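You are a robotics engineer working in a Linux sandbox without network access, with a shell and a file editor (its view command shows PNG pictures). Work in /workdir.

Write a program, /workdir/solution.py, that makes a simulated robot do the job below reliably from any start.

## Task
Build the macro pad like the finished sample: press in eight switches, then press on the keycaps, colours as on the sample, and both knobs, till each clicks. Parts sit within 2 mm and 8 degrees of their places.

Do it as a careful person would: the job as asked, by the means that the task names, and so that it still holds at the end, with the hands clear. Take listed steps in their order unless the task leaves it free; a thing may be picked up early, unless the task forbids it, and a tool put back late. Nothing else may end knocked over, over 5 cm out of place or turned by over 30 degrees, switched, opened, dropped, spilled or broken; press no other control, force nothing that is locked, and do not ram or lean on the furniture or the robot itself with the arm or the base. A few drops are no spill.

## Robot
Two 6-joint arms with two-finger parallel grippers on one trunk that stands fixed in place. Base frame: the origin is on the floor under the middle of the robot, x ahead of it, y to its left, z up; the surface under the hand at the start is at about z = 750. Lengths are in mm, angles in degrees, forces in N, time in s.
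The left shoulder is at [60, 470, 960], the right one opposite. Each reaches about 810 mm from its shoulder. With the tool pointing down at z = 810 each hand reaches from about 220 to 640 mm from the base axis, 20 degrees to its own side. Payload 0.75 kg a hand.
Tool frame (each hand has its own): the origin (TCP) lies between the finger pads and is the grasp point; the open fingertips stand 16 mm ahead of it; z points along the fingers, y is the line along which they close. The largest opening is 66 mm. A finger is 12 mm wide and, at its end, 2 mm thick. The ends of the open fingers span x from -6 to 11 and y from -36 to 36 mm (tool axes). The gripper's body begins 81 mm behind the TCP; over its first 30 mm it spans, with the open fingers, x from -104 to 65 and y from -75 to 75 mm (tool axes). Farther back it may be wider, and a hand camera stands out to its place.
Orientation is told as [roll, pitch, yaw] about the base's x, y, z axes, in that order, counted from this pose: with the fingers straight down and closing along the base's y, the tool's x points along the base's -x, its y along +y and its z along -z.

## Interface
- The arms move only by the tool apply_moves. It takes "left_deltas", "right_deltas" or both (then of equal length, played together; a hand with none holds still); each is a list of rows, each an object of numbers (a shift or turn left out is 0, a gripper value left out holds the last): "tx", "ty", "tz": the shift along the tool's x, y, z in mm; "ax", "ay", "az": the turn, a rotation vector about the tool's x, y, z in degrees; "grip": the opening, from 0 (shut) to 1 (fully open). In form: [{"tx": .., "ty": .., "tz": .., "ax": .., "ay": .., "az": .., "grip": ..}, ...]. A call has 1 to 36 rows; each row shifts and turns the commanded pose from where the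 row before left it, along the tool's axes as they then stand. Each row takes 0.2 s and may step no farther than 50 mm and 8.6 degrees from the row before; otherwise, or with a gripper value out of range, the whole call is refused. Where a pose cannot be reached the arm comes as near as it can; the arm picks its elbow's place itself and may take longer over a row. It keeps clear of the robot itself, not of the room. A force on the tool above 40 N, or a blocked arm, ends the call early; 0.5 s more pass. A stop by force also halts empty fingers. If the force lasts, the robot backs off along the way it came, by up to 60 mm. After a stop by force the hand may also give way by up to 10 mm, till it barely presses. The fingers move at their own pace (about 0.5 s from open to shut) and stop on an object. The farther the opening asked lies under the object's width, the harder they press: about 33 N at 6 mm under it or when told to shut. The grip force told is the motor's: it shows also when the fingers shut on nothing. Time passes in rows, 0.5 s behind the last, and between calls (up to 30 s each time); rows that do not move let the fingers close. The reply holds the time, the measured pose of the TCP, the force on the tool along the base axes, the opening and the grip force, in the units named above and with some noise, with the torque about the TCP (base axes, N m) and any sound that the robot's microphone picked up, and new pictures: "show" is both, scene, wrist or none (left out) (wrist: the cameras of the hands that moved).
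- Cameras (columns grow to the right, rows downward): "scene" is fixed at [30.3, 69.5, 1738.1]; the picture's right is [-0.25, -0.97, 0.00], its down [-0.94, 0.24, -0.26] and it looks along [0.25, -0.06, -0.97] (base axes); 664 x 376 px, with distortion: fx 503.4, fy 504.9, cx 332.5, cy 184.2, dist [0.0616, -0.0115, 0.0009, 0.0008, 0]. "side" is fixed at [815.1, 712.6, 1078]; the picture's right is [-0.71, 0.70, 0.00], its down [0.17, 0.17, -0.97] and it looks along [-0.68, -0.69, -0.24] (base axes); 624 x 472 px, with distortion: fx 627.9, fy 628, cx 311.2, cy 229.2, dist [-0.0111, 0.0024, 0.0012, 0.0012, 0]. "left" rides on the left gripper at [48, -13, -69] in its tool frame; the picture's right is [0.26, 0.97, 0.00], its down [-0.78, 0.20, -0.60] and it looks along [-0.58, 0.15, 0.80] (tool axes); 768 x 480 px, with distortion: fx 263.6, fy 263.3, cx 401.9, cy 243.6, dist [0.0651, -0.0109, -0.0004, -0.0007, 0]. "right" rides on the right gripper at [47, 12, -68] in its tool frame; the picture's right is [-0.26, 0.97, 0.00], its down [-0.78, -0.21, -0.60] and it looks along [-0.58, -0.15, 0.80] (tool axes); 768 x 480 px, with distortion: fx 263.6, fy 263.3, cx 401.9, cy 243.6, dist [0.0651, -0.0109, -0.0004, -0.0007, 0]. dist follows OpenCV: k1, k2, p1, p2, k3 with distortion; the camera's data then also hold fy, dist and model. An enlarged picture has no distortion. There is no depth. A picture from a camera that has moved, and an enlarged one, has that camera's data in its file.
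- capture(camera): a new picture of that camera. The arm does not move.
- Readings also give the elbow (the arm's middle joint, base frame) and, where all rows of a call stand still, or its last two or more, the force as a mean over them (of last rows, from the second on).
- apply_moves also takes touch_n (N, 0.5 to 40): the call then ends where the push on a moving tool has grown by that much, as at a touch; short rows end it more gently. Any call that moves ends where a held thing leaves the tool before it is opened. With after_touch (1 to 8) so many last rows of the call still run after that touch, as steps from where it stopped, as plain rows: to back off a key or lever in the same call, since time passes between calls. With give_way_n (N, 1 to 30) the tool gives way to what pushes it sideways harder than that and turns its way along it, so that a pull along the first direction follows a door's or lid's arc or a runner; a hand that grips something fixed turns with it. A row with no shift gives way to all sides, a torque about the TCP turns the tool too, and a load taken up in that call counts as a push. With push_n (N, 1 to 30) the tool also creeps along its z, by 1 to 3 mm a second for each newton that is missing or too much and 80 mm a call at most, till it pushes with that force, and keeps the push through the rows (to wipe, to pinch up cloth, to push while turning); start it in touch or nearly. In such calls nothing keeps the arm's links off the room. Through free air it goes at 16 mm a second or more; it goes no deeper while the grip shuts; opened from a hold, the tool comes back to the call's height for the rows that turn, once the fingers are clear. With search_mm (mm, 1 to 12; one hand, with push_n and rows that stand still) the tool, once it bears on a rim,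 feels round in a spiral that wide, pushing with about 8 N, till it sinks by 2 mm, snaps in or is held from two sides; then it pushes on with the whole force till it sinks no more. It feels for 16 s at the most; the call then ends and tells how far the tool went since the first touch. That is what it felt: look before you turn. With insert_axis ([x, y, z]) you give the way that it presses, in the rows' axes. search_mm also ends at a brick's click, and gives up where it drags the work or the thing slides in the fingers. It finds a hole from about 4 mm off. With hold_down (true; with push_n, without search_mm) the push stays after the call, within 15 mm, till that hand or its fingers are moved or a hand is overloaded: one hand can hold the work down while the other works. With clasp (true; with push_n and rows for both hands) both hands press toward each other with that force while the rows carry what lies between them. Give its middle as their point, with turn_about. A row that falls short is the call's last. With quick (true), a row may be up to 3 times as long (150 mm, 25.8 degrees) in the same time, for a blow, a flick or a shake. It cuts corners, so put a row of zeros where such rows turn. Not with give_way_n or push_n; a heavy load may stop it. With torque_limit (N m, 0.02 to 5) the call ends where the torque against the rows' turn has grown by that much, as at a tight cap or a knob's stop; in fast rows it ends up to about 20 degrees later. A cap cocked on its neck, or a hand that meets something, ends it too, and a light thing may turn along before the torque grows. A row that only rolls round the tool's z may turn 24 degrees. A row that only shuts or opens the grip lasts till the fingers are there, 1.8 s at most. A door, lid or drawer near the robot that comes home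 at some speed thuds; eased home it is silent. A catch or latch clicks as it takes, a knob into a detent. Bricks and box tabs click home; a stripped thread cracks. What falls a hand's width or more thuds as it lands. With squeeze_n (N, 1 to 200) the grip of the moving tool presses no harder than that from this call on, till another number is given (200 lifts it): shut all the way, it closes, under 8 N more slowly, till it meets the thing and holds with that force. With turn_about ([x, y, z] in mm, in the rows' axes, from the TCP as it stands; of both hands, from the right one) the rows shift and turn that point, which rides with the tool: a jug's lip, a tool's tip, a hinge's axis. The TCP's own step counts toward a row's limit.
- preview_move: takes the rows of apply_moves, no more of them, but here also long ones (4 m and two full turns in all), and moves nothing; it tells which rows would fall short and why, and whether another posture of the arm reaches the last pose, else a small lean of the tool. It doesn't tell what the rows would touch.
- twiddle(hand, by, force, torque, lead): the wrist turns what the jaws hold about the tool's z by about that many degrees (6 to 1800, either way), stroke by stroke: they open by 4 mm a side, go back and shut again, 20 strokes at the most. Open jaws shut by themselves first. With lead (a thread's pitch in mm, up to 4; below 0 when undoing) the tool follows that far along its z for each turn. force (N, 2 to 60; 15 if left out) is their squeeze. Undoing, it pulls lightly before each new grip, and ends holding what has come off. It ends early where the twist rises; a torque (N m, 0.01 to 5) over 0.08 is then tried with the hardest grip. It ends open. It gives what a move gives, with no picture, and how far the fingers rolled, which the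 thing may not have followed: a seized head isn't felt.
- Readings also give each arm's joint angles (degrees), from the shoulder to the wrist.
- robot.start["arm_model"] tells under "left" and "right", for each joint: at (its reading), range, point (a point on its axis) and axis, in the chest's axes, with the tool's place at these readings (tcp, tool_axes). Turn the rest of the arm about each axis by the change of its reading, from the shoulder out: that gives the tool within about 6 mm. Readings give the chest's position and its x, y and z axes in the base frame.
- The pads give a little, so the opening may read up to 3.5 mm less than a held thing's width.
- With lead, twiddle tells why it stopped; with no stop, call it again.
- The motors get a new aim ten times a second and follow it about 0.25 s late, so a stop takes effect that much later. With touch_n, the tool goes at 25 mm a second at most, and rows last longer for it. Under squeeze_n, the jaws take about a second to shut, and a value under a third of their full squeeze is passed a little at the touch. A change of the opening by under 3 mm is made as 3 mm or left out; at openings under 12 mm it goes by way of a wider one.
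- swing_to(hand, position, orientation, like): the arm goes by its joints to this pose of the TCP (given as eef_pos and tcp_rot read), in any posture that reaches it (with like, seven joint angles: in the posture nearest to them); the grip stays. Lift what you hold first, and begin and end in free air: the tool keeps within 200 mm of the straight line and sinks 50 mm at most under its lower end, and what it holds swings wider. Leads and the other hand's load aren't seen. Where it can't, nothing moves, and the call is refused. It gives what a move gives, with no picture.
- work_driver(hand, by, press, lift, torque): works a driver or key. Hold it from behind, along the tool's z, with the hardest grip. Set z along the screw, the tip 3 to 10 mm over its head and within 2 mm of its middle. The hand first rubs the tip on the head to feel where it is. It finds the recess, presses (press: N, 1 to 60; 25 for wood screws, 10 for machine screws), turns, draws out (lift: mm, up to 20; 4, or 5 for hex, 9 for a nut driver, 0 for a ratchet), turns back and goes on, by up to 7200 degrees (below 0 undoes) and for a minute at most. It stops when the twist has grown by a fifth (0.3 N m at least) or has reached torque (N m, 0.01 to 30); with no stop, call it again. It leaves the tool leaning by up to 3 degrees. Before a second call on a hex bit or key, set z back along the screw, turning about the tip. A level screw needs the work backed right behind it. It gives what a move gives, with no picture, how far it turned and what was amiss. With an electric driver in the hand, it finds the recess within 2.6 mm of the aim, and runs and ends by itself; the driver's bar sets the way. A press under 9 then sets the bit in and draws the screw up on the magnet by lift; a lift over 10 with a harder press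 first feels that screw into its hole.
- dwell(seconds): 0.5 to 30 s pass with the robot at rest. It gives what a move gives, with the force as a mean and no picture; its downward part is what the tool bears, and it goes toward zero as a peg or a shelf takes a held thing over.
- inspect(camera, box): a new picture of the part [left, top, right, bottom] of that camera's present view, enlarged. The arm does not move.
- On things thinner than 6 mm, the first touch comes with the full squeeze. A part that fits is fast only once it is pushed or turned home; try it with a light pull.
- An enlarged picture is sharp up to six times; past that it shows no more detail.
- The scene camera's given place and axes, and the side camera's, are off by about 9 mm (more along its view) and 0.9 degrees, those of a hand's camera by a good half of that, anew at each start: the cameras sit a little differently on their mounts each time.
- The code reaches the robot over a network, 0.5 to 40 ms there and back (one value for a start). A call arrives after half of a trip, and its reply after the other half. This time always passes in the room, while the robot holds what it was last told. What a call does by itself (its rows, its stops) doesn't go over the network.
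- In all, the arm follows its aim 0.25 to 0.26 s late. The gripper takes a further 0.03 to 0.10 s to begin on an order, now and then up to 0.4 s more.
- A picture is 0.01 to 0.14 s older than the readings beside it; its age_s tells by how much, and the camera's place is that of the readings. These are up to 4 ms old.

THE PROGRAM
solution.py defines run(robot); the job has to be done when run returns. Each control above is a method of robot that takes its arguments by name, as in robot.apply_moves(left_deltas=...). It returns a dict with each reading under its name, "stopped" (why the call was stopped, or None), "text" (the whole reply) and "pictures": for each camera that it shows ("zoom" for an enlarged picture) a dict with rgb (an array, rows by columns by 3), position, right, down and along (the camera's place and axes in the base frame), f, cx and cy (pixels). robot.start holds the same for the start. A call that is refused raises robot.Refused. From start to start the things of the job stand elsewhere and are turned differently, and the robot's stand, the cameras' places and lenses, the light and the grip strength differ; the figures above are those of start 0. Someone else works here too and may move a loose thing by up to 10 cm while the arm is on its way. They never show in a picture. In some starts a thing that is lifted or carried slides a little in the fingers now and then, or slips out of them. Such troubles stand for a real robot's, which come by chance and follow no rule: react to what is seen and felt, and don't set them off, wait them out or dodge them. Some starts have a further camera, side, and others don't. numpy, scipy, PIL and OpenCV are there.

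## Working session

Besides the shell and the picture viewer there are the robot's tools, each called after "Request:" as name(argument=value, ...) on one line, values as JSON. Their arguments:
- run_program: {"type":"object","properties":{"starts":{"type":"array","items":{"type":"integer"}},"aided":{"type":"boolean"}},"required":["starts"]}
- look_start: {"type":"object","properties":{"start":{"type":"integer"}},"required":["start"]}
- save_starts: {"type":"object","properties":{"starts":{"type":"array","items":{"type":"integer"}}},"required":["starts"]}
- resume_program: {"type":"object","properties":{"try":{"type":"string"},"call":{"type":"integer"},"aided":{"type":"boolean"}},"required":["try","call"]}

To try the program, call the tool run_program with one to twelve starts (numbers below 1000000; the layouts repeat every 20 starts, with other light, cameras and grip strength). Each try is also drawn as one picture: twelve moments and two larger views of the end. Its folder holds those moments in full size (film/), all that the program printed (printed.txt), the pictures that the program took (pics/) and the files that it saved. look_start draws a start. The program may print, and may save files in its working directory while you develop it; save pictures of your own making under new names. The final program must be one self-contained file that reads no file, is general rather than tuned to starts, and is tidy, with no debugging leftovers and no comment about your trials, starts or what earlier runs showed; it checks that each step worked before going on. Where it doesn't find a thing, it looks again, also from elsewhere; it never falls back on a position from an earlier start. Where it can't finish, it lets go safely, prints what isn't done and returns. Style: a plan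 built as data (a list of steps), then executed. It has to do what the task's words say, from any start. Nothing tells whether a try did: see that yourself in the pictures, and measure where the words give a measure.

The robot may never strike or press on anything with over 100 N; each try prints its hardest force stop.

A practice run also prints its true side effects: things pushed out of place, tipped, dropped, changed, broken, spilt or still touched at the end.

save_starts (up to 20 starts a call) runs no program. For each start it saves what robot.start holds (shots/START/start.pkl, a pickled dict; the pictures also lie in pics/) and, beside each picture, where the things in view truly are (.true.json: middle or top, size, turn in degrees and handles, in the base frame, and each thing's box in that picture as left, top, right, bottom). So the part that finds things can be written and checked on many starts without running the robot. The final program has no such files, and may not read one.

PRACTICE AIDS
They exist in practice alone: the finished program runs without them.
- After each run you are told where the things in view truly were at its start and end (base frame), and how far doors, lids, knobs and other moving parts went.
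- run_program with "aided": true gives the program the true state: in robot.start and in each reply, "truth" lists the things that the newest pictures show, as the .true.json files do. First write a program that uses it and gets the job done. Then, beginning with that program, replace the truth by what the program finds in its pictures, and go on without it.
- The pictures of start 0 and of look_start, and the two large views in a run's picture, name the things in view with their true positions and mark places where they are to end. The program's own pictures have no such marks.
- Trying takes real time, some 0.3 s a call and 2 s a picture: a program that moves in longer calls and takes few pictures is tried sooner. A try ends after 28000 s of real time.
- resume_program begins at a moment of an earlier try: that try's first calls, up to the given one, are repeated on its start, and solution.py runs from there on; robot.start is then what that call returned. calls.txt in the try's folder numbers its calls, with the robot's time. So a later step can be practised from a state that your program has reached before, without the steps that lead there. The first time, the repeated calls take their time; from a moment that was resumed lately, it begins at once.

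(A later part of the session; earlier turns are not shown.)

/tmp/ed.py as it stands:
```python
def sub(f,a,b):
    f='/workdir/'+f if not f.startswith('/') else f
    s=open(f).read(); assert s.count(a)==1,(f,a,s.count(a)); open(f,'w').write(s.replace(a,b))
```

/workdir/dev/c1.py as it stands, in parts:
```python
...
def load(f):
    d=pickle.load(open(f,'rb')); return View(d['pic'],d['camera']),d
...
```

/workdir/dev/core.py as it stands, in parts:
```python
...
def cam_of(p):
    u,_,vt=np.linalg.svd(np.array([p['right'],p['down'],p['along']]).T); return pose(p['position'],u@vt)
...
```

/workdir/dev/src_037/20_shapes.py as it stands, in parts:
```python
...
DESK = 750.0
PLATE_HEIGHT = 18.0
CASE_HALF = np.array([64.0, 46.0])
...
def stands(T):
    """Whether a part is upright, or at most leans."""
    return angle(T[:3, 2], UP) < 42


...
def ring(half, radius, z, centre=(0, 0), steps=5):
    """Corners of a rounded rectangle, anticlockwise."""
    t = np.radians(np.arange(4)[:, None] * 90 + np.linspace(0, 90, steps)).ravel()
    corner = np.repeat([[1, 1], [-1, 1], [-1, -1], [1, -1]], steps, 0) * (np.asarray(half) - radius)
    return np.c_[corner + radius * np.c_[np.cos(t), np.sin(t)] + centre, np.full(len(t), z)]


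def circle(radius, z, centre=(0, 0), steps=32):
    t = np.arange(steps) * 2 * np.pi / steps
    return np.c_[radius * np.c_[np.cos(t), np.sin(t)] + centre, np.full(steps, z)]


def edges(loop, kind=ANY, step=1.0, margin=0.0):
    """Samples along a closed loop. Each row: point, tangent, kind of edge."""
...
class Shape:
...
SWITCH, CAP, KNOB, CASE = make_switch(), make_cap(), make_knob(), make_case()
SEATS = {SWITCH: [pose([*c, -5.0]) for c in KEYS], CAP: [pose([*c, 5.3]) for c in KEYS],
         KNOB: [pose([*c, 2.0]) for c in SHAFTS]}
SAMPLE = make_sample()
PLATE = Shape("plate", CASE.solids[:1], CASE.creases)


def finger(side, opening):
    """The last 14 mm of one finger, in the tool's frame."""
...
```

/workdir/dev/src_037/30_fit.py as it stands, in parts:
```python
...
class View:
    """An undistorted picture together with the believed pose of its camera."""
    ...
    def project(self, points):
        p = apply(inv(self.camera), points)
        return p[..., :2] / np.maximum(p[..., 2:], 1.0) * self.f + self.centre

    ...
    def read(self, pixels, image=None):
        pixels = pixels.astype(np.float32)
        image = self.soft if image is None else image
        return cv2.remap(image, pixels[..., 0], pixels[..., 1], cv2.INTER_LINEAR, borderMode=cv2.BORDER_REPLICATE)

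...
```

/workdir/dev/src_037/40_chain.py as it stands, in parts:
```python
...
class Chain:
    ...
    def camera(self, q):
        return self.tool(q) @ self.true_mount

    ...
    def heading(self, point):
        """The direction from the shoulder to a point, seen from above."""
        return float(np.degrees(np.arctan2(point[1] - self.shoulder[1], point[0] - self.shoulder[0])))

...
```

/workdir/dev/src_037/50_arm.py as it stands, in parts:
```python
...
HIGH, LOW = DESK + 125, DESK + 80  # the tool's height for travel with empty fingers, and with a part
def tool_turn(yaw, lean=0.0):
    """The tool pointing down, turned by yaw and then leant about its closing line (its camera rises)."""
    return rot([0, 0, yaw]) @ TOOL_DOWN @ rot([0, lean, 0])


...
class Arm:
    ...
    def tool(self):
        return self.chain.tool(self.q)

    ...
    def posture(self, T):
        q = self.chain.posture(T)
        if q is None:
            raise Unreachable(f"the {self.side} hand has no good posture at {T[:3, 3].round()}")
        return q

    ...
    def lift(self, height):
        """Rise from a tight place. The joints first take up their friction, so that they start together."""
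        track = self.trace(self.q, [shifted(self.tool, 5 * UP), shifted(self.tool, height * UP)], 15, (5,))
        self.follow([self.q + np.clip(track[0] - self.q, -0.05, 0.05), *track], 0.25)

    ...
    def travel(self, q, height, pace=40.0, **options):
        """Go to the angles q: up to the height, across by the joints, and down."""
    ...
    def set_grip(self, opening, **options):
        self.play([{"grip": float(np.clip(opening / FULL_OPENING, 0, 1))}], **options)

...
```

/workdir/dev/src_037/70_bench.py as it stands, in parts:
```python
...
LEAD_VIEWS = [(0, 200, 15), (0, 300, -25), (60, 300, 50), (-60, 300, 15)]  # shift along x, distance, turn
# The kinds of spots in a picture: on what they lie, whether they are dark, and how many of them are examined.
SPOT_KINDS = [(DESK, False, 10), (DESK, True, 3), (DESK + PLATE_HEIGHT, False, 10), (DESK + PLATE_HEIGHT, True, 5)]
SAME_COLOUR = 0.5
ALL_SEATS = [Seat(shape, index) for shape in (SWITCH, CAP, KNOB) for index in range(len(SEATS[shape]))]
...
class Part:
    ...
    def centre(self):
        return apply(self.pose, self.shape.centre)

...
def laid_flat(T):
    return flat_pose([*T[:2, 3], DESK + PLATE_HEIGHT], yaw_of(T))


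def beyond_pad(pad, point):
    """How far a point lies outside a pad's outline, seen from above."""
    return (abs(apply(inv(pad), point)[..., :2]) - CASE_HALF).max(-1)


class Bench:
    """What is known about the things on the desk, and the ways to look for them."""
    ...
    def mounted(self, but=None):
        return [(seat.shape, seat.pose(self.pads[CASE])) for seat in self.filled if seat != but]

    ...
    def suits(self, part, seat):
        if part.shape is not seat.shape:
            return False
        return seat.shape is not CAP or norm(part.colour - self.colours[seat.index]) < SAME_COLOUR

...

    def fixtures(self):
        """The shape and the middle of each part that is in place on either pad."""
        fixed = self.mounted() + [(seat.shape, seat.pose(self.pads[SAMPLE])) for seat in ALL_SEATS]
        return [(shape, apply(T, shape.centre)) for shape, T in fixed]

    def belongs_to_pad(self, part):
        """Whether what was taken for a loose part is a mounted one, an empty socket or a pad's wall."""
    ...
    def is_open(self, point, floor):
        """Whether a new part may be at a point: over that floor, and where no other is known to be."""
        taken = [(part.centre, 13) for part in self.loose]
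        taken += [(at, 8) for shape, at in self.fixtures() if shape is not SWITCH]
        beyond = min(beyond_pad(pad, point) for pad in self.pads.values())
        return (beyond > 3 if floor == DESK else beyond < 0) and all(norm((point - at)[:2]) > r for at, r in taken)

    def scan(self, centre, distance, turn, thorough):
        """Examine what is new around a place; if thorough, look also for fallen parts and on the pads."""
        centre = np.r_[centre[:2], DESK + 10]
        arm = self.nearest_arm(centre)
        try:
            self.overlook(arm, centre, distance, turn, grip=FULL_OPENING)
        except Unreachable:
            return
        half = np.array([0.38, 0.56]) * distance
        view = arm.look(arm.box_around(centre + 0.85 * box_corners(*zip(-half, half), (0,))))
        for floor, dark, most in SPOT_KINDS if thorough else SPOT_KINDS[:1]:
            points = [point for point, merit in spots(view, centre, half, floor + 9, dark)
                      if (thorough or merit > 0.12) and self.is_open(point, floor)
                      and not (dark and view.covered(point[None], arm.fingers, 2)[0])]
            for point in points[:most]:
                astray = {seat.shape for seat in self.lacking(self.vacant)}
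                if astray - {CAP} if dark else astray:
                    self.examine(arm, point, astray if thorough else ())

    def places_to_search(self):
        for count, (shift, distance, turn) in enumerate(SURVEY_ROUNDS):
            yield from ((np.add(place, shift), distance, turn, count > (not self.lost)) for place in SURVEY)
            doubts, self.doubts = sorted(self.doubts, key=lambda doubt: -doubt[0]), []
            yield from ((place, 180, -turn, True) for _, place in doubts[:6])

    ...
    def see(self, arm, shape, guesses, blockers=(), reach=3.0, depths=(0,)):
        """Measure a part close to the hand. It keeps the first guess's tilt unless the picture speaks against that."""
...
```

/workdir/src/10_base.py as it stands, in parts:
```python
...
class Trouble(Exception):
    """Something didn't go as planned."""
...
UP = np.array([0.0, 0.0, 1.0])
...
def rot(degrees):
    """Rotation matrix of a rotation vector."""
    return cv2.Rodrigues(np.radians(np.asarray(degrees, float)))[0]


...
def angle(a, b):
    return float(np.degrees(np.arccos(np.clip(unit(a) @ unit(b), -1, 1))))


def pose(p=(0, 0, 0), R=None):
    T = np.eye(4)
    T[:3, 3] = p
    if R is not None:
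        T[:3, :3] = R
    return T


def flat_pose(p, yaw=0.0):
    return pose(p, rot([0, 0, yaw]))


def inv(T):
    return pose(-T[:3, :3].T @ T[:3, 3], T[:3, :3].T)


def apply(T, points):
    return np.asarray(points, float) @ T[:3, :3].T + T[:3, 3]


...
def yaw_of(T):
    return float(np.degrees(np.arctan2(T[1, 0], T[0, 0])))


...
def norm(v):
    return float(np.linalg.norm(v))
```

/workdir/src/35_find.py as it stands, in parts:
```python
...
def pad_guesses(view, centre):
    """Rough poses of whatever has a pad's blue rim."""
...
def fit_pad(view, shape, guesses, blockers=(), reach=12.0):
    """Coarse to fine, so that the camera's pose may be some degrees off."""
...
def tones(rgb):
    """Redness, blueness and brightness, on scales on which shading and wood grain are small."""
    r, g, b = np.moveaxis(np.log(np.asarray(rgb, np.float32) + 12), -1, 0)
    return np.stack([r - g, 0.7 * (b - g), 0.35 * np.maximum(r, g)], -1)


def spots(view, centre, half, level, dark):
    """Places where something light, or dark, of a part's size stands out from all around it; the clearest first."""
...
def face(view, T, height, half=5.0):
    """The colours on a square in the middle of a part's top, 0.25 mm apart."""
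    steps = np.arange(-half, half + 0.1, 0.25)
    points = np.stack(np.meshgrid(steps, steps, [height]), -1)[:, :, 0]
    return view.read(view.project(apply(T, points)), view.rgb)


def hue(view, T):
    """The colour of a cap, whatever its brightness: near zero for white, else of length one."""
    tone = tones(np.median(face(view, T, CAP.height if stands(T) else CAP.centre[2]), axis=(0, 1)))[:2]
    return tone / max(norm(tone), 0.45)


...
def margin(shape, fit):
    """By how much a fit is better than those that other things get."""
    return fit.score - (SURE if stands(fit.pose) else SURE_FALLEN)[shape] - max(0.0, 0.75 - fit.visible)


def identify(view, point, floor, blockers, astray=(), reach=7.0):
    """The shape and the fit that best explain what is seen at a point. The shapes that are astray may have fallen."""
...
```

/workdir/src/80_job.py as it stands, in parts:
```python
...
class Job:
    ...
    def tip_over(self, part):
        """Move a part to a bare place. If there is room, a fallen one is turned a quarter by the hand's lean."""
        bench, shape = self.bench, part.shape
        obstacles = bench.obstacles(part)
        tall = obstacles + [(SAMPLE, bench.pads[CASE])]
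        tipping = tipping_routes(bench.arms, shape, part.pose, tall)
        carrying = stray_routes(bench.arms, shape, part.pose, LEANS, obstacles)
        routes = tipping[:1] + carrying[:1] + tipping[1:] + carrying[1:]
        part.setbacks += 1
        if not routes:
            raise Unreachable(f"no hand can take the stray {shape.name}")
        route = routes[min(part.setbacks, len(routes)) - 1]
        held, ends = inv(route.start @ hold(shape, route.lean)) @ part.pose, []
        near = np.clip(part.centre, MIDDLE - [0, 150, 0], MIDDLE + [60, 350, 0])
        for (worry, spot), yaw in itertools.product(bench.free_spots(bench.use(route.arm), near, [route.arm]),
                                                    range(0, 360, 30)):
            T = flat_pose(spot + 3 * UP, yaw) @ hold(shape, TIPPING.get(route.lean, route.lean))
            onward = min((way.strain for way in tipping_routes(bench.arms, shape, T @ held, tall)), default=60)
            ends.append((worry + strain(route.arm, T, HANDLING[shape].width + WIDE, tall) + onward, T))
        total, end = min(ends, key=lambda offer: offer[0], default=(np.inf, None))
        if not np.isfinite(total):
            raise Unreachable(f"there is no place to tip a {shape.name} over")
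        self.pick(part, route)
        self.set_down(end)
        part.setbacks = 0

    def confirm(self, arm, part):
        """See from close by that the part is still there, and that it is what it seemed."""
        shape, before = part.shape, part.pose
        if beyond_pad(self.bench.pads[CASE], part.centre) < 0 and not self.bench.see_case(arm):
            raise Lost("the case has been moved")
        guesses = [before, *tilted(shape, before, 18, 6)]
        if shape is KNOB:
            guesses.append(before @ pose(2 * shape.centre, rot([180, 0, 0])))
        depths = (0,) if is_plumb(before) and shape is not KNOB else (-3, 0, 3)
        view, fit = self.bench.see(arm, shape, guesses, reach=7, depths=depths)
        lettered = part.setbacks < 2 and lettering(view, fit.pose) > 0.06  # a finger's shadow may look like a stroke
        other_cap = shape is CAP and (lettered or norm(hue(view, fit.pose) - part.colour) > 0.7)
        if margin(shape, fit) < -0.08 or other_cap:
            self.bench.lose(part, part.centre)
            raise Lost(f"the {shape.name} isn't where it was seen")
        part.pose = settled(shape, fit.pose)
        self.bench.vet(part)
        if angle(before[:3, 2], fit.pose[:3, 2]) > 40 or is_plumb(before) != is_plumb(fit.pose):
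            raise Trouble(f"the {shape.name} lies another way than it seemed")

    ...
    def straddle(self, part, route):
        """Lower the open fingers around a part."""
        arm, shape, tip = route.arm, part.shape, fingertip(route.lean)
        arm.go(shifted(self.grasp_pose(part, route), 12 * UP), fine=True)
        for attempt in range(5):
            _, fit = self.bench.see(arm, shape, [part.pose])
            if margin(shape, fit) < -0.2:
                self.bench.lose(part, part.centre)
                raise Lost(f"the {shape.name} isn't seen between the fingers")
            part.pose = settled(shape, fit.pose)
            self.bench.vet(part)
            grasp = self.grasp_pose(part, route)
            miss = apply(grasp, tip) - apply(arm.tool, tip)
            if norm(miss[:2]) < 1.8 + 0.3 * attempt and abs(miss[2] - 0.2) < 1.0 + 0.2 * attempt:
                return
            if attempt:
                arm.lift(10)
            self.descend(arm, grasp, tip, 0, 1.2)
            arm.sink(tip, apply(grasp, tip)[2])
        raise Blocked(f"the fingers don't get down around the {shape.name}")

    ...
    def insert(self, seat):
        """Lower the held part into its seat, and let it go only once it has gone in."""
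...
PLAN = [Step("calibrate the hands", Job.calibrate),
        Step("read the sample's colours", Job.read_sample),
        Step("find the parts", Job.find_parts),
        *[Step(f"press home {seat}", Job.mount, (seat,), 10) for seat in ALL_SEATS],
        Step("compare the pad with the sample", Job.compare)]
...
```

View /workdir/runs/039_start646/film.png

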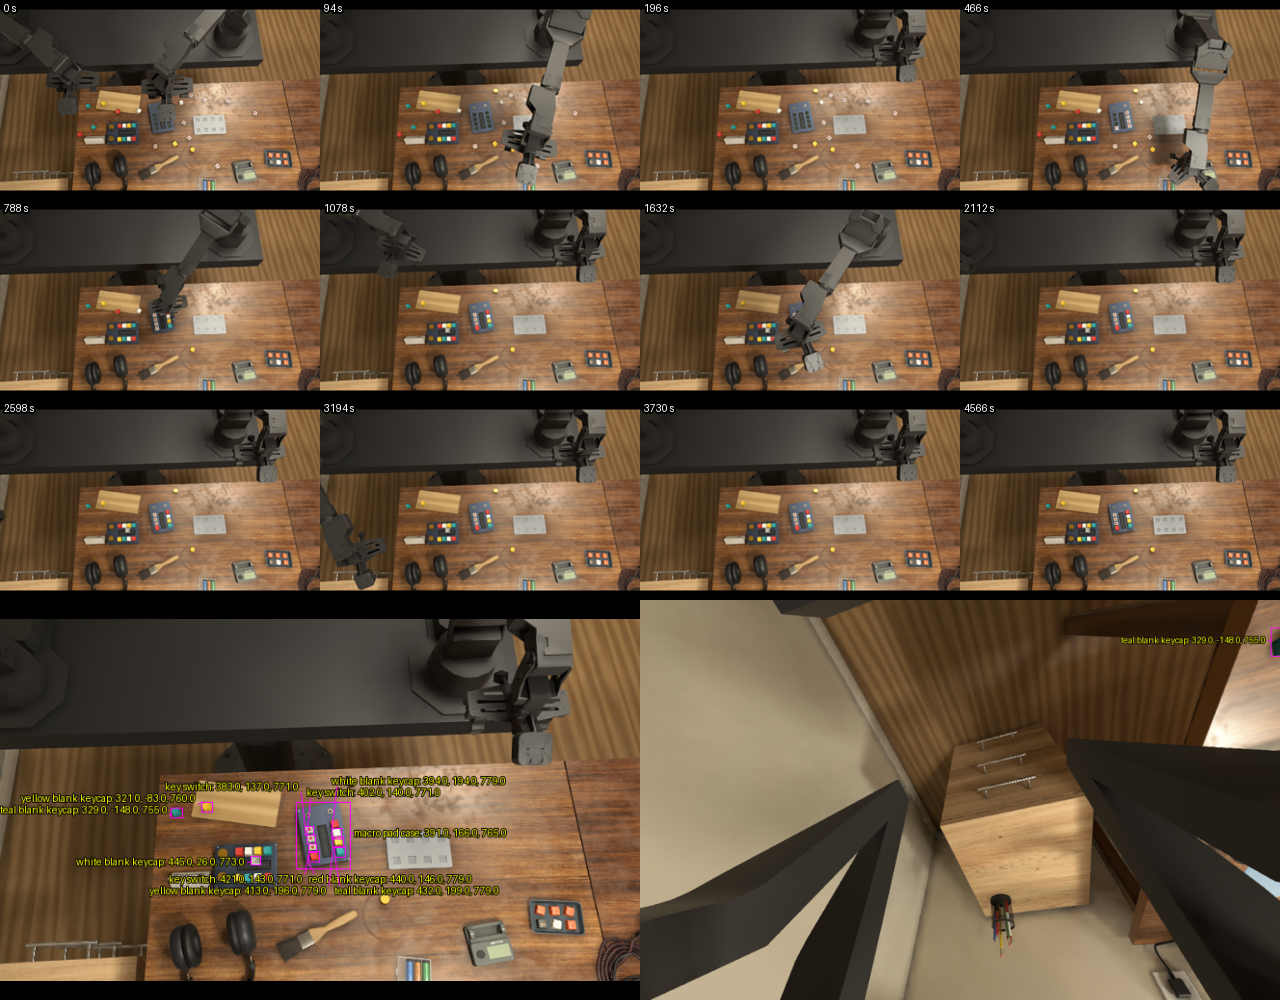

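```bash
cd /workdir; awk '$1>704 && $1<830' runs/039_start646/calls.txt | awk '{printf "%s:%s:%s ",$1,$2,substr($4,1,3)}'; echo; cat > dev/f646.py <<'EOF'
import sys,glob,json,os
import numpy as np,cv2
d='runs/039_start646/pics'
P=np.array([445,26,773.])
out=[]
for f in sorted(glob.glob(d+'/*_zoom.json'),key=lambda p:int(os.path.basename(p).split('_')[0])):
    n=int(os.path.basename(f).split('_')[0])
    if n<780: continue
    j=json.load(open(f)); R=np.array([j['right'],j['down'],j['along']]); p=R@(P-j['position'])
    if p[2]<10: continue
    u=p[:2]/p[2]*j['f']+[j['cx'],j['cy']]
    if 150<u[0]<620 and 90<u[1]<390: out.append((n,round(j['f']/p[2],1)))
print(len(out),out[:80])
EOF
python3 dev/f646.py
```

```text
705:790.5:app 706:791.4:app 707:792.1:app 708:793.3:app 709:794.8:app 710:800.7:app 711:804.3:app 712:804.3:ins 713:806.2:app 714:806.2:ins 715:808.2:app 716:808.2:ins 717:809.7:app 718:810.6:app 719:810.6:ins 720:811.9:app 721:813.0:app 722:813.9:app 723:814.6:app 724:815.5:app 725:815.6:ins 726:816.8:app 727:818.1:app 728:819.9:app 729:820.8:app 730:821.5:app 731:822.2:app 732:822.2:ins 733:823.5:app 734:824.6:app 735:826.3:app 736:828.0:app 737:828.9:app 738:829.7:app 739:829.8:ins 740:831.7:app 741:832.9:app 742:835.6:app 743:837.1:app 744:838.4:app 745:839.1:app 746:840.0:app 747:841.5:app 748:843.5:app 749:843.5:ins 750:843.5:ins 751:848.3:app 752:852.4:app 753:852.4:ins 754:854.3:app 755:854.3:ins 756:855.6:app 757:857.3:app 758:859.0:app 759:859.9:app 760:860.8:app 761:861.5:app 762:861.5:ins 763:862.6:app 764:865.0:app 765:865.0:ins 766:865.1:ins 767:866.1:swi 768:867.6:app 769:869.3:app 770:871.0:app 771:872.7:app 772:873.8:app 773:874.7:app 774:875.6:app 775:876.6:app 776:877.5:app 777:878.2:app 778:879.4:app 779:880.9:app 780:883.1:app 781:883.1:ins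 782:886.7:app 783:886.7:ins 784:888.8:app 785:888.8:ins 786:890.3:app 787:892.0:app 788:893.7:app 789:895.5:app 790:896.4:app 791:897.1:app 792:897.8:app 793:897.8:ins 794:899.7:app 795:900.9:app 796:903.6:app 797:904.4:swi 798:906.5:app 799:906.5:ins 800:906.7:ins 801:906.9:ins 802:907.1:ins 803:908.6:app 804:908.6:ins 805:908.9:ins 806:909.0:ins 807:910.7:app 808:910.7:ins 809:910.8:ins 810:911.5:ins 811:912.1:ins 812:912.8:ins 813:915.1:ins 814:918.3:app 815:918.3:ins 816:918.4:ins 817:918.9:ins 818:919.6:ins 819:921.2:ins 820:923.2:ins 821:925.8:ins 822:927.4:ins 823:929.6:ins 824:930.9:ins 825:935.7:app 826:935.7:ins 827:935.7:ins 828:937.4:ins 829:938.1:ins 
99 [(855, np.float64(0.8)), (857, np.float64(3.1)), (860, np.float64(0.9)), (861, np.float64(3.1)), (862, np.float64(1.3)), (871, np.float64(1.0)), (883, np.float64(1.2)), (927, np.float64(1.9)), (1056, np.float64(1.3)), (1066, np.float64(1.0)), (1095, np.float64(7.6)), (1169, np.float64(0.9)), (1183, np.float64(1.1)), (1244, np.float64(0.9)), (1312, np.float64(0.8)), (1314, np.float64(3.0)), (1317, np.float64(0.9)), (1318, np.float64(3.1)), (1319, np.float64(1.3)), (1348, np.float64(1.9)), (1490, np.float64(1.3)), (1498, np.float64(1.8)), (1504, np.float64(0.8)), (1506, np.float64(3.1)), (1509, np.float64(0.9)), (1510, np.float64(3.1)), (1511, np.float64(1.3)), (1526, np.float64(1.2)), (1533, np.float64(5.6)), (1567, np.float64(1.9)), (1724, np.float64(1.3)), (1735, np.float64(1.0)), (1772, np.float64(0.8)), (1774, np.float64(3.1)), (1777, np.float64(0.9)), (1778, np.float64(3.1)), (1779, np.float64(1.3)), (1787, np.float64(0.9)), (1794, np.float64(1.1)), (1799, np.float64(5.0)), (1844, np.float64(1.9)), (1954, np.float64(1.3)), (1963, np.float64(1.0)), (2046, np.float64(0.9)), (2060, np.float64(1.1)), (2120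, np.float64(0.9)), (2189, np.float64(0.9)), (2191, np.float64(3.1)), (2194, np.float64(0.9)), (2195, np.float64(3.1)), (2196, np.float64(1.3)), (2225, np.float64(1.9)), (2371, np.float64(1.3)), (2381, np.float64(1.1)), (2465, np.float64(0.9)), (2479, np.float64(1.1)), (2536, np.float64(0.9)), (2590, np.float64(0.8)), (2592, np.float64(3.0)), (2595, np.float64(0.9)), (2596, np.float64(3.1)), (2597, np.float64(1.3)), (2623, np.float64(1.9)), (2747, np.float64(1.3)), (2757, np.float64(1.0)), (2853, np.float64(0.9)), (2867, np.float64(1.1)), (2924, np.float64(0.8)), (2989, np.float64(0.8)), (2991, np.float64(3.1)), (2994, np.float64(0.9)), (2995, np.float64(3.1)), (2996, np.float64(1.3)), (3026, np.float64(1.9)), (3166, np.float64(1.3)), (3175, np.float64(1.0)), (3269, np.float64(0.9)), (3284, np.float64(1.1)), (3339, np.float64(0.8)), (3405, np.float64(0.8))]
```

```bash
cd /workdir; python3 - <<'EOF'
import cv2,numpy as np,os
t=[]
for n in (857,862,863,864,865,866,871,1095,1533):
    f=f'runs/039_start646/pics/{n}_zoom.png'
    im=cv2.resize(cv2.imread(f),(480,300),interpolation=cv2.INTER_AREA) if os.path.exists(f) else np.zeros((300,480,3),np.uint8); cv2.putText(im,str(n),(4,18),0,.6,(0,255,255),2); t.append(im)
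cv2.imwrite('dev/o.png',np.vstack([np.hstack(t[i:i+3]) for i in range(0,9,3)]))
EOF
```

```text
(no output)
```

View /workdir/dev/o.png

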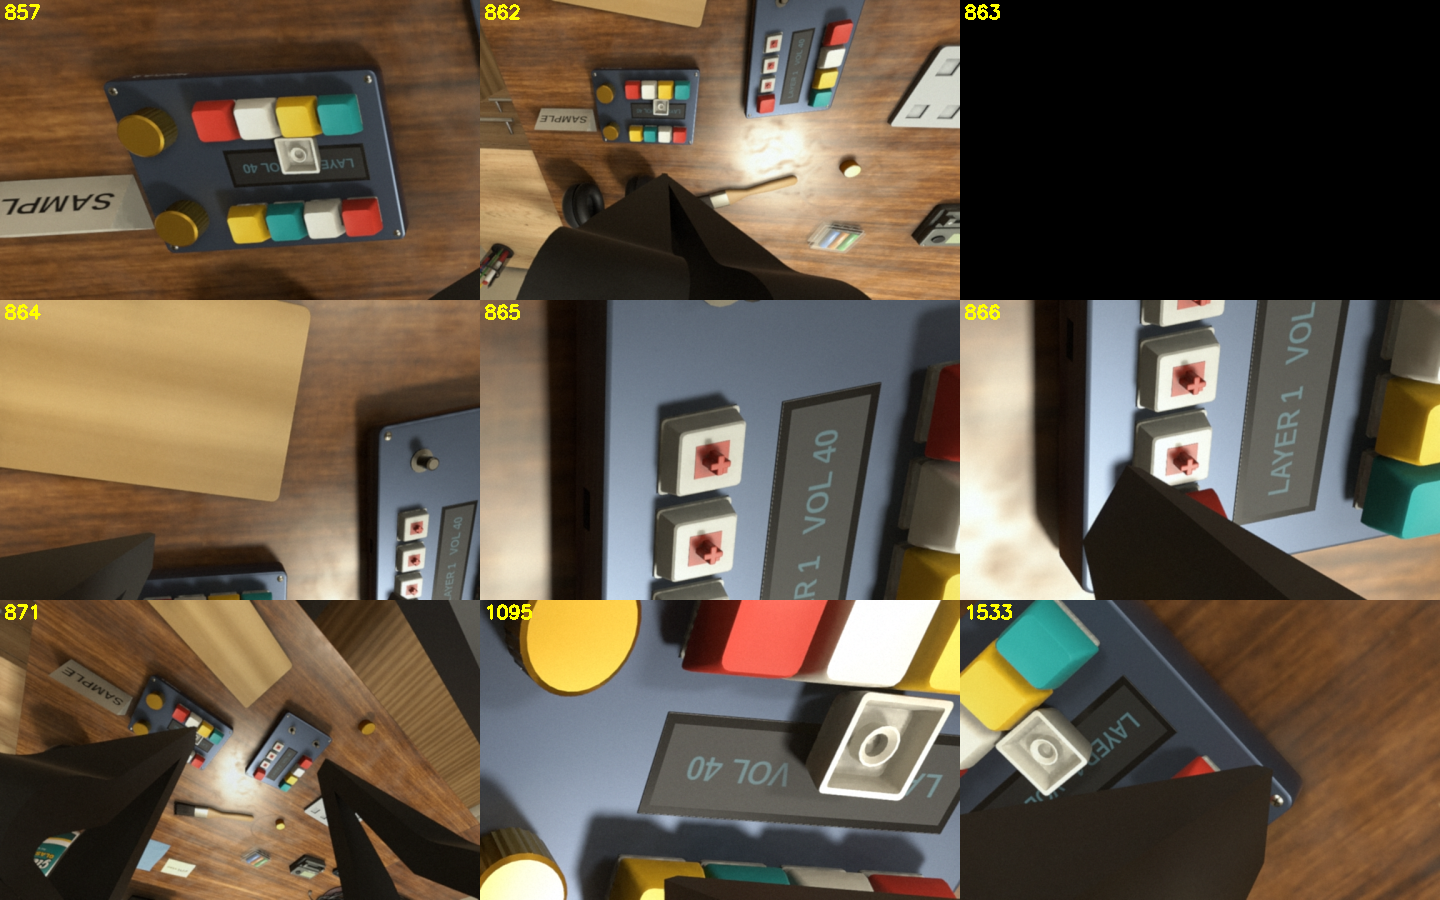

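```bash
cd /workdir; cp -r src dev/src_039; cat dev/core.py; cat dev/exp11.py; grep -n "obstacles(\|fixtures()\|\.floor(" src/*.py
```

```text
import glob,sys,pickle,time
sys.path.insert(0,'/workdir/dev')
for f in sorted(glob.glob('/workdir/src/[0-8]*.py')): exec(compile(open(f).read(),f,'exec'),globals())
from plot import grid,panel
np.set_printoptions(suppress=True,linewidth=200,precision=2)
def cam_of(p):
    u,_,vt=np.linalg.svd(np.array([p['right'],p['down'],p['along']]).T); return pose(p['position'],u@vt)
def show(view,items,blockers=(),z=1,crop=None,txt=''):
    im=cv2.resize(view.rgb[...,::-1],None,fx=z,fy=z,interpolation=cv2.INTER_AREA if z<1 else cv2.INTER_CUBIC).copy()
    for k,(shape,T) in enumerate(items):
        rows=shape.samples(T,view.eye); P=apply(T,rows[:,:3]); P=P[~view.covered(P,[b for b in blockers if b[1] is not T])]
        for u in (view.project(P)+.5)*z-.5:
            if abs(u).max()<5000: cv2.circle(im,(int(u[0]*16),int(u[1]*16)),13,[(0,255,0),(255,0,255),(255,255,0)][k%3],-1,cv2.LINE_AA,4)
    if crop:
        c=(view.project(apply(items[0][1],items[0][0].centre))*z).astype(int); c=np.clip(c,crop,np.maximum(crop,np.array(im.shape[1::-1])-crop)); im=im[c[1]-crop:c[1]+crop,c[0]-crop:c[0]+crop].copy()
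    cv2.putText(im,txt,(3,14),0,.45,(0,0,0),3);cv2.putText(im,txt,(3,14),0,.45,(255,255,0))
    return im

# ---- dev: drop some parts on purpose
CAP_T=3500; CAP_R=30
_rng=np.random.default_rng(5); _dropped=set()
_DROP={'switch 2','switch 5','switch 7','cap 2','cap 4','cap 7','knob 1','knob 2'}
_ins=Job.insert
def _insert(s,seat):
    if str(seat) in _DROP and str(seat) not in _dropped:
        _dropped.add(str(seat)); L=s.load.arm
        rng=np.random.default_rng(int(abs(L.q[0])*1000))
        goal=L.posture(shifted(s.seat_goal(seat),40*UP)@inv(s.load.pose))
        q=L.q+rng.uniform(0.1,0.9)*(goal-L.q)
        L.travel(L.raised(q,LOW),LOW)
        print('DROPPING',seat,L.tool[:3,3].round())
        T=L.tool
        try: L.go(pose(T[:3,3],T[:3,:3]@rot([0,rng.uniform(5,35),0])))
        except Unreachable: pass
        L.set_grip(30); L.set_grip(0)
        raise Trouble('dropped on purpose')
    return _ins(s,seat)
Job.insert=_insert
src/70_bench.py:73:    def obstacles(self, but=None):
src/70_bench.py:245:        return (any(norm(part.centre - at) < (11 if shape is part.shape else 5) for shape, at in self.fixtures())
src/70_bench.py:258:        aloft = apply(part.pose, part.shape.corners)[:, 2].min() > self.floor(part.centre) + 11
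src/70_bench.py:266:        floor = self.floor(point)
src/70_bench.py:290:        taken += [(at, 8) for shape, at in self.fixtures() if shape is not SWITCH]
src/80_job.py:97:            strays = [part for part in bench.loose if bench.floor(part.centre) > DESK and part.setbacks < 4]
src/80_job.py:107:                starts = ways(bench.arms, shape, part.sides(), WIDE, bench.obstacles(part))
src/80_job.py:127:                there = ways(bench.arms, shape, all_sides(shape, flat_pose(spot, yaw)), WIDE, bench.obstacles(part))
src/80_job.py:141:        obstacles = bench.obstacles(part)
src/80_job.py:188:        return shifted(T, max(0.0, self.bench.floor(part.centre) + 1.5 - lowest) * UP)
src/80_job.py:217:        if not is_plumb(part.pose) or self.bench.floor(part.centre) > DESK:  # it may not give way to the first finger
src/80_job.py:255:        floor = self.bench.floor(apply(T, lowest))
```

```bash
cd /workdir; cat > /tmp/e.py <<'EOF'
from ed import sub
F='src/35_find.py'
sub(F,'''def hue(view, T):
    """The colour of a cap, whatever its brightness: near zero for white, else of length one."""
    tone = tones(np.median(face(view, T, CAP.height if stands(T) else CAP.centre[2]), axis=(0, 1)))[:2]
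    return tone / max(norm(tone), 0.45)
''','''def hues(rgb):
    """Colours whatever their brightness: near zero for white, else of length one."""
    tone = tones(rgb)[..., :2]
    return tone / np.maximum(np.linalg.norm(tone, axis=-1, keepdims=True), 0.45)


def hue(view, T):
    """The colour of a cap."""
    return hues(np.median(face(view, T, CAP.height if stands(T) else CAP.centre[2]), axis=(0, 1)))


def painted_out(view, pad, things):
    """The view with each (shape, pose, hue) on a pad painted like its plate, as far as it shows that hue, if any."""
    rgb, seen = view.rgb.copy(), hues(view.rgb)
    paint = np.median(view.read(view.project(apply(pad, edges(ring(CASE_HALF - 4, 0, 0))[None, :, :3])), rgb), (0, 1))
    for shape, T, colour in things:
        corners = view.project(apply(T, shape.centre + 1.3 * (shape.corners - shape.centre)))
        mask = cv2.fillConvexPoly(np.zeros(rgb.shape[:2], np.uint8), cv2.convexHull(corners.astype(np.int32)), 1) > 0
        if colour is not None:
            mask[mask] = np.linalg.norm(seen[mask] - colour, axis=-1) < 0.6
        rgb[mask] = paint
    return View({"rgb": rgb, "f": view.f, "cx": view.centre[0], "cy": view.centre[1]}, view.camera)
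''')
F='src/70_bench.py'
sub(F,'''# The kinds of spots in a picture: on what they lie, whether they are dark, and how many of them are examined.
SPOT_KINDS = [(DESK, False, 10), (DESK, True, 3), (DESK + PLATE_HEIGHT, False, 10), (DESK + PLATE_HEIGHT, True, 5)]
''','''PLATE_TOP = DESK + PLATE_HEIGHT
CAPS_TOP = PLATE_TOP + SEATS[CAP][0][2, 3] + CAP.height
# The kinds of spots in a picture: on what they lie, whether they are dark, and how many of them are examined.
SPOT_KINDS = [(DESK, False, 10), (DESK, True, 3), (PLATE_TOP, False, 10), (CAPS_TOP, False, 2), (PLATE_TOP, True, 5)]
''')
sub(F,"return flat_pose([*T[:2, 3], DESK + PLATE_HEIGHT], yaw_of(T))","return flat_pose([*T[:2, 3], PLATE_TOP], yaw_of(T))")
sub(F,'''    def obstacles(self, but=None):
        pads = [(PLATE, self.pads[CASE]), (SAMPLE, self.pads[SAMPLE])]
        return pads + self.mounted() + [(part.shape, part.pose) for part in self.loose if part is not but]

    def floor(self, point):
        """The height that something at this place stands on."""
        return DESK + PLATE_HEIGHT * any(beyond_pad(pad, point) < 0 for pad in self.pads.values())
''','''    def fixtures(self, pads=(CASE, SAMPLE)):
        """The seat and the pose of each part that is in place on the pads."""
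        return [(seat, seat.pose(self.pads[pad])) for pad in pads for seat in ALL_SEATS
                if pad is SAMPLE or seat in self.filled]

    def screens(self, point):
        """The caps and knobs on the pads that may hide some of what lies at a point."""
        return [(seat.shape, T) for seat, T in self.fixtures()
                if seat.shape is not SWITCH and norm(T[:2, 3] - point[:2]) < 35]

    def obstacles(self, but):
        """What a hand that takes a part keeps clear of. The sample counts as one block unless the part lies on it."""
        things = [(PLATE, pad) for pad in self.pads.values()] + [(seat.shape, T) for seat, T in self.fixtures()]
        if beyond_pad(self.pads[SAMPLE], but.centre) > 0:
            things.append((SAMPLE, self.pads[SAMPLE]))
        return things + [(part.shape, part.pose) for part in self.loose if part is not but]

    def floor(self, point):
        """The height that something at this place stands on."""
        if all(beyond_pad(pad, point) >= 0 for pad in self.pads.values()):
            return DESK
        on_cap = any(shape is CAP and abs(apply(inv(T), point)[:2]).max() < 9.6 for shape, T in self.screens(point))
        return CAPS_TOP if on_cap else PLATE_TOP
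''')
sub(F,'''    def fixtures(self):
        """The shape and the middle of each part that is in place on either pad."""
        fixed = self.mounted() + [(seat.shape, seat.pose(self.pads[SAMPLE])) for seat in ALL_SEATS]
        return [(shape, apply(T, shape.centre)) for shape, T in fixed]

''','')
sub(F,'''        return (any(norm(part.centre - at) < (11 if shape is part.shape else 5) for shape, at in self.fixtures())
''','''        return (any(norm(part.centre - apply(T, seat.shape.centre)) < (11 if self.suits(part, seat) else 5)
                    for seat, T in self.fixtures())
''')
sub(F,'''        floor = self.floor(point)
        try:
            found = [identify(view, point, floor, arm.fingers, astray)]
            if floor > DESK or astray and -0.2 < margin(*found[0]) < 0.05:  # it may lie on top of something
                found.append(identify(view, point, floor + 10, arm.fingers, astray))
''','''        floor, blockers = self.floor(point), arm.fingers + self.screens(point)
        try:
            found = [identify(view, point, floor, blockers, astray)]
            if floor == PLATE_TOP or astray and -0.2 < margin(*found[0]) < 0.05:  # it may lie on top of something
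                found.append(identify(view, point, floor + 10, blockers, astray))
''')
sub(F,'''        taken = [(part.centre, 13) for part in self.loose]
        taken += [(at, 8) for shape, at in self.fixtures() if shape is not SWITCH]
        beyond = min(beyond_pad(pad, point) for pad in self.pads.values())
        return (beyond > 3 if floor == DESK else beyond < 0) and all(norm((point - at)[:2]) > r for at, r in taken)
''','''        at_wall = any(0 <= beyond_pad(pad, point) <= 3 for pad in self.pads.values())
        return (self.floor(point) == floor and not at_wall
                and all(norm((point - part.centre)[:2]) > 13 for part in self.loose))

    def bare(self, view):
        """The view without the caps and knobs that are in place, so that a stray part among them stands out."""
        for pad, T in self.pads.items():
            view = painted_out(view, T, [(seat.shape, P, self.colours[seat.index] if seat.shape is CAP else None)
                                         for seat, P in self.fixtures([pad]) if seat.shape is not SWITCH])
        return view
''')
sub(F,'''        for floor, dark, most in SPOT_KINDS if thorough else SPOT_KINDS[:1]:
''','''        if thorough:
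            view = self.bare(view)
        for floor, dark, most in SPOT_KINDS if thorough else SPOT_KINDS[:1]:
''')
sub(F,'''            yield from ((np.add(place, shift)''','''            yield from ((pad[:3, 3], 220, turn, True) for pad in self.pads.values() if self.lost)
            yield from ((np.add(place, shift)''')
F='src/80_job.py'
sub(F,"view, fit = self.bench.see(arm, shape, guesses, reach=7, depths=depths)","view, fit = self.bench.see(arm, shape, guesses, self.bench.screens(part.centre), 7, depths)")
sub(F,"_, fit = self.bench.see(arm, shape, [part.pose])","_, fit = self.bench.see(arm, shape, [part.pose], self.bench.screens(part.centre))")
sub(F,"tall = obstacles + [(SAMPLE, bench.pads[CASE])]","tall = obstacles + [(SAMPLE, pad) for pad in bench.pads.values()]")
EOF
PYTHONPATH=dev python3 /tmp/e.py; awk 'length>120' src/*.py; grep -n "DESK + PLATE_HEIGHT" src/*.py
cat > dev/t_pad.py <<'EOF'
import sys,json; sys.path.insert(0,'dev')
from core import *
def load(n):
    j=json.load(open(f'runs/039_start646/pics/{n}_zoom.json')); j['rgb']=cv2.imread(f'runs/039_start646/pics/{n}_zoom.png')[...,::-1].copy()
    return View(j,cam_of(j))
b=Bench.__new__(Bench); b.filled={}; b.loose=[]
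tiles=[]
for n in (857,862,927,883,1348):
    v=load(n)
    gs=[g for g in pad_guesses(v,np.array([450,20,760.])) if norm(g[:2,3]-[450,15])<70] or [flat_pose([450,15,768],-90)]
    f=fit_pad(v,SAMPLE,[gs[0],gs[0]@flat_pose(0,180)],reach=20)
    S=flat_pose([450,15,768],-90); v.camera=S@inv(f.pose)@v.camera@pose([1,-1,0])
    b.pads={CASE:flat_pose([391,166,768],-172),SAMPLE:S}
    if n==857: b.colours=np.array([hue(v,S@s) for s in SEATS[CAP]])
    t0=time.time(); w=b.bare(v); t1=time.time()-t0
    im=w.rgb[...,::-1].copy(); print(n,'fit %.2f'%f.score,'t %.2f'%t1)
    for floor,dark,most in SPOT_KINDS[2:]:
        r=[(p,m) for p,m in spots(w,np.array([450,15,760.]),np.array([80,120.]),floor+9,dark) if b.is_open(p,floor) and beyond_pad(S,p)<0][:most]
        print('  ',round(floor),dark,[(p[:2].round().tolist(),round(float(m),2)) for p,m in r])
        for p,m in r: cv2.circle(im,tuple(w.project(p).astype(int)),8,(255,0,255) if dark else (0,255,0),2)
    if n==857:
        p=[p for p,m in spots(w,np.array([450,15,760.]),np.array([80,120.]),777,False) if b.is_open(p,768)][0]
        sh,ft=identify(v,p,768,b.screens(p),{CAP,KNOB}); print(sh.name,ft.score,ft.visible,margin(sh,ft),apply(ft.pose,sh.centre),angle(ft.pose[:3,2],UP))
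    tiles.append(cv2.resize(im,(480,300),interpolation=cv2.INTER_AREA))
tiles.append(tiles[0]*0)
cv2.imwrite('dev/o.png',np.vstack([np.hstack(tiles[:3]),np.hstack(tiles[3:])]))
EOF
python3 dev/t_pad.py
```

```text
src/35_find.py:38:    top = Map(view, np.r_[centre[:2], DESK + PLATE_HEIGHT], (260, 340), 0.5)
src/70_bench.py:12:PLATE_TOP = DESK + PLATE_HEIGHT
857 fit 0.60 t 0.04
   768 False [([441.0, 37.0], 0.34)]
   784 False []
   768 True [([458.0, 58.0], 0.1), ([456.0, 10.0], 0.09)]
cap 0.81283945 0.7894736842105263 0.26283944 [439.04  39.3  778.21] 179.28306872901538
862 fit 0.61 t 0.04
   768 False [([442.0, 36.0], 0.27), ([409.0, 75.0], 0.17), ([476.0, 76.0], 0.16), ([495.0, -25.0], 0.11), ([495.0, 4.0], 0.1)]
   784 False [([486.0, 8.0], 0.1)]
   768 True [([458.0, -43.0], 0.16), ([459.0, 17.0], 0.09)]
927 fit 0.54 t 0.04
   768 False [([442.0, 36.0], 0.18), ([409.0, 71.0], 0.16), ([439.0, 69.0], 0.12), ([487.0, -44.0], 0.11)]
   784 False [([474.0, 60.0], 0.09)]
   768 True [([412.0, -48.0], 0.23), ([464.0, -6.0], 0.11), ([411.0, -6.0], 0.1), ([461.0, 14.0], 0.09)]
883 fit 0.56 t 0.04
   768 False [([442.0, 36.0], 0.28), ([477.0, 78.0], 0.16), ([410.0, 77.0], 0.16), ([495.0, -23.0], 0.12), ([495.0, 6.0], 0.1)]
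   784 False []
   768 True [([405.0, 55.0], 0.12), ([456.0, -38.0], 0.1)]
1348 fit 0.54 t 0.04
   768 False [([442.0, 36.0], 0.18), ([409.0, 71.0], 0.16), ([440.0, 70.0], 0.13), ([487.0, -44.0], 0.11)]
   784 False [([473.0, 61.0], 0.1)]
   768 True [([412.0, -48.0], 0.22), ([464.0, -6.0], 0.11), ([411.0, -6.0], 0.1), ([462.0, 15.0], 0.09)]
```

View /workdir/dev/o.png

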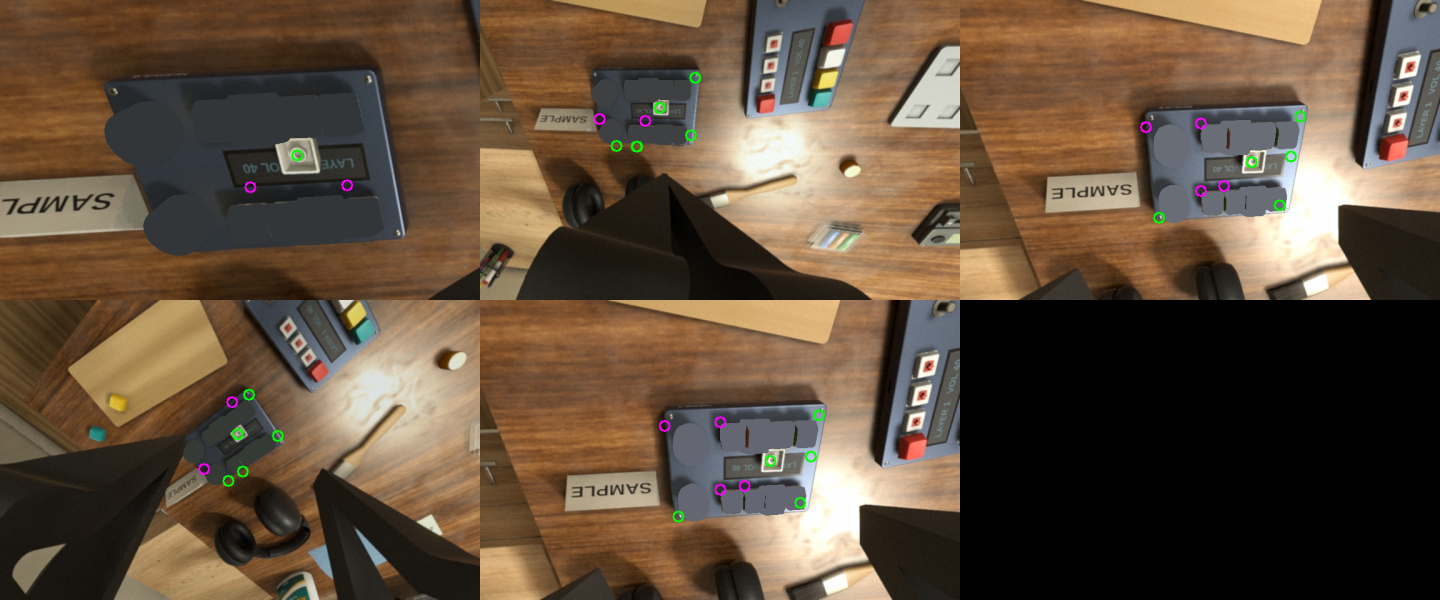

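```bash
cd /workdir; cat > /tmp/e.py <<'EOF'
from ed import sub
sub('src/70_bench.py','''PLATE_TOP = DESK + PLATE_HEIGHT
CAPS_TOP = PLATE_TOP + SEATS[CAP][0][2, 3] + CAP.height
''','')
sub('src/35_find.py','DESK + PLATE_HEIGHT]','PLATE_TOP]')
sub('src/20_shapes.py','''PLATE = Shape("plate", CASE.solids[:1], CASE.creases)
''','''PLATE = Shape("plate", CASE.solids[:1], CASE.creases)
PLATE_TOP = DESK + PLATE_HEIGHT
CAPS_TOP = PLATE_TOP + SEATS[CAP][0][2, 3] + CAP.height
''')
EOF
PYTHONPATH=dev python3 /tmp/e.py
cat > dev/exp14.py <<'EOF'

# ---- dev: drop some parts onto the sample on purpose
CAP_T=2100; CAP_R=30
_dropped=set()
_KEEP=('switch 1','switch 2','cap 1','cap 2','knob 1','knob 2')
PLAN[:]=PLAN[:3]+[s for s in PLAN[3:-1] if str(s.arguments[0]) in _KEEP]
_ins=Job.insert
def _insert(s,seat):
    if str(seat) not in _dropped:
        _dropped.add(str(seat)); L=s.load.arm
        rng=np.random.default_rng(int(abs(L.q[0])*1000))
        for _ in range(20):
            at=apply(s.bench.pads[SAMPLE],[rng.uniform(-50,25),rng.uniform(-30,30),0])
            R=rot([0,0,L.chain.heading(at)])@rot([0,-rng.uniform(0,30),0])@tool_turn(rng.uniform(-90,90))
            T=pose(at+30*UP-R@s.load.foot,R)
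            if L.chain.posture(T) is not None: break
        else: return _ins(s,seat)
        L.travel(L.posture(T),LOW)
        print('DROPPING',seat,apply(inv(s.bench.pads[SAMPLE]),apply(L.tool,s.load.foot)).round(),L.tool[:3,3].round())
        L.set_grip(30); L.lift(25); L.set_grip(0)
        raise Trouble('dropped on purpose')
    return _ins(s,seat)
Job.insert=_insert
EOF
python3 dev/build.py dev/dbg.py dev/trace.py dev/exp14.py; python3 dev/t_pad.py | head -5
```

```text
857 fit 0.60 t 0.04
   768 False [([441.0, 37.0], 0.34)]
   784 False []
   768 True [([458.0, 58.0], 0.1), ([456.0, 10.0], 0.09)]
cap 0.81283945 0.7894736842105263 0.26283944 [439.04  39.3  778.21] 179.28306872901538
```

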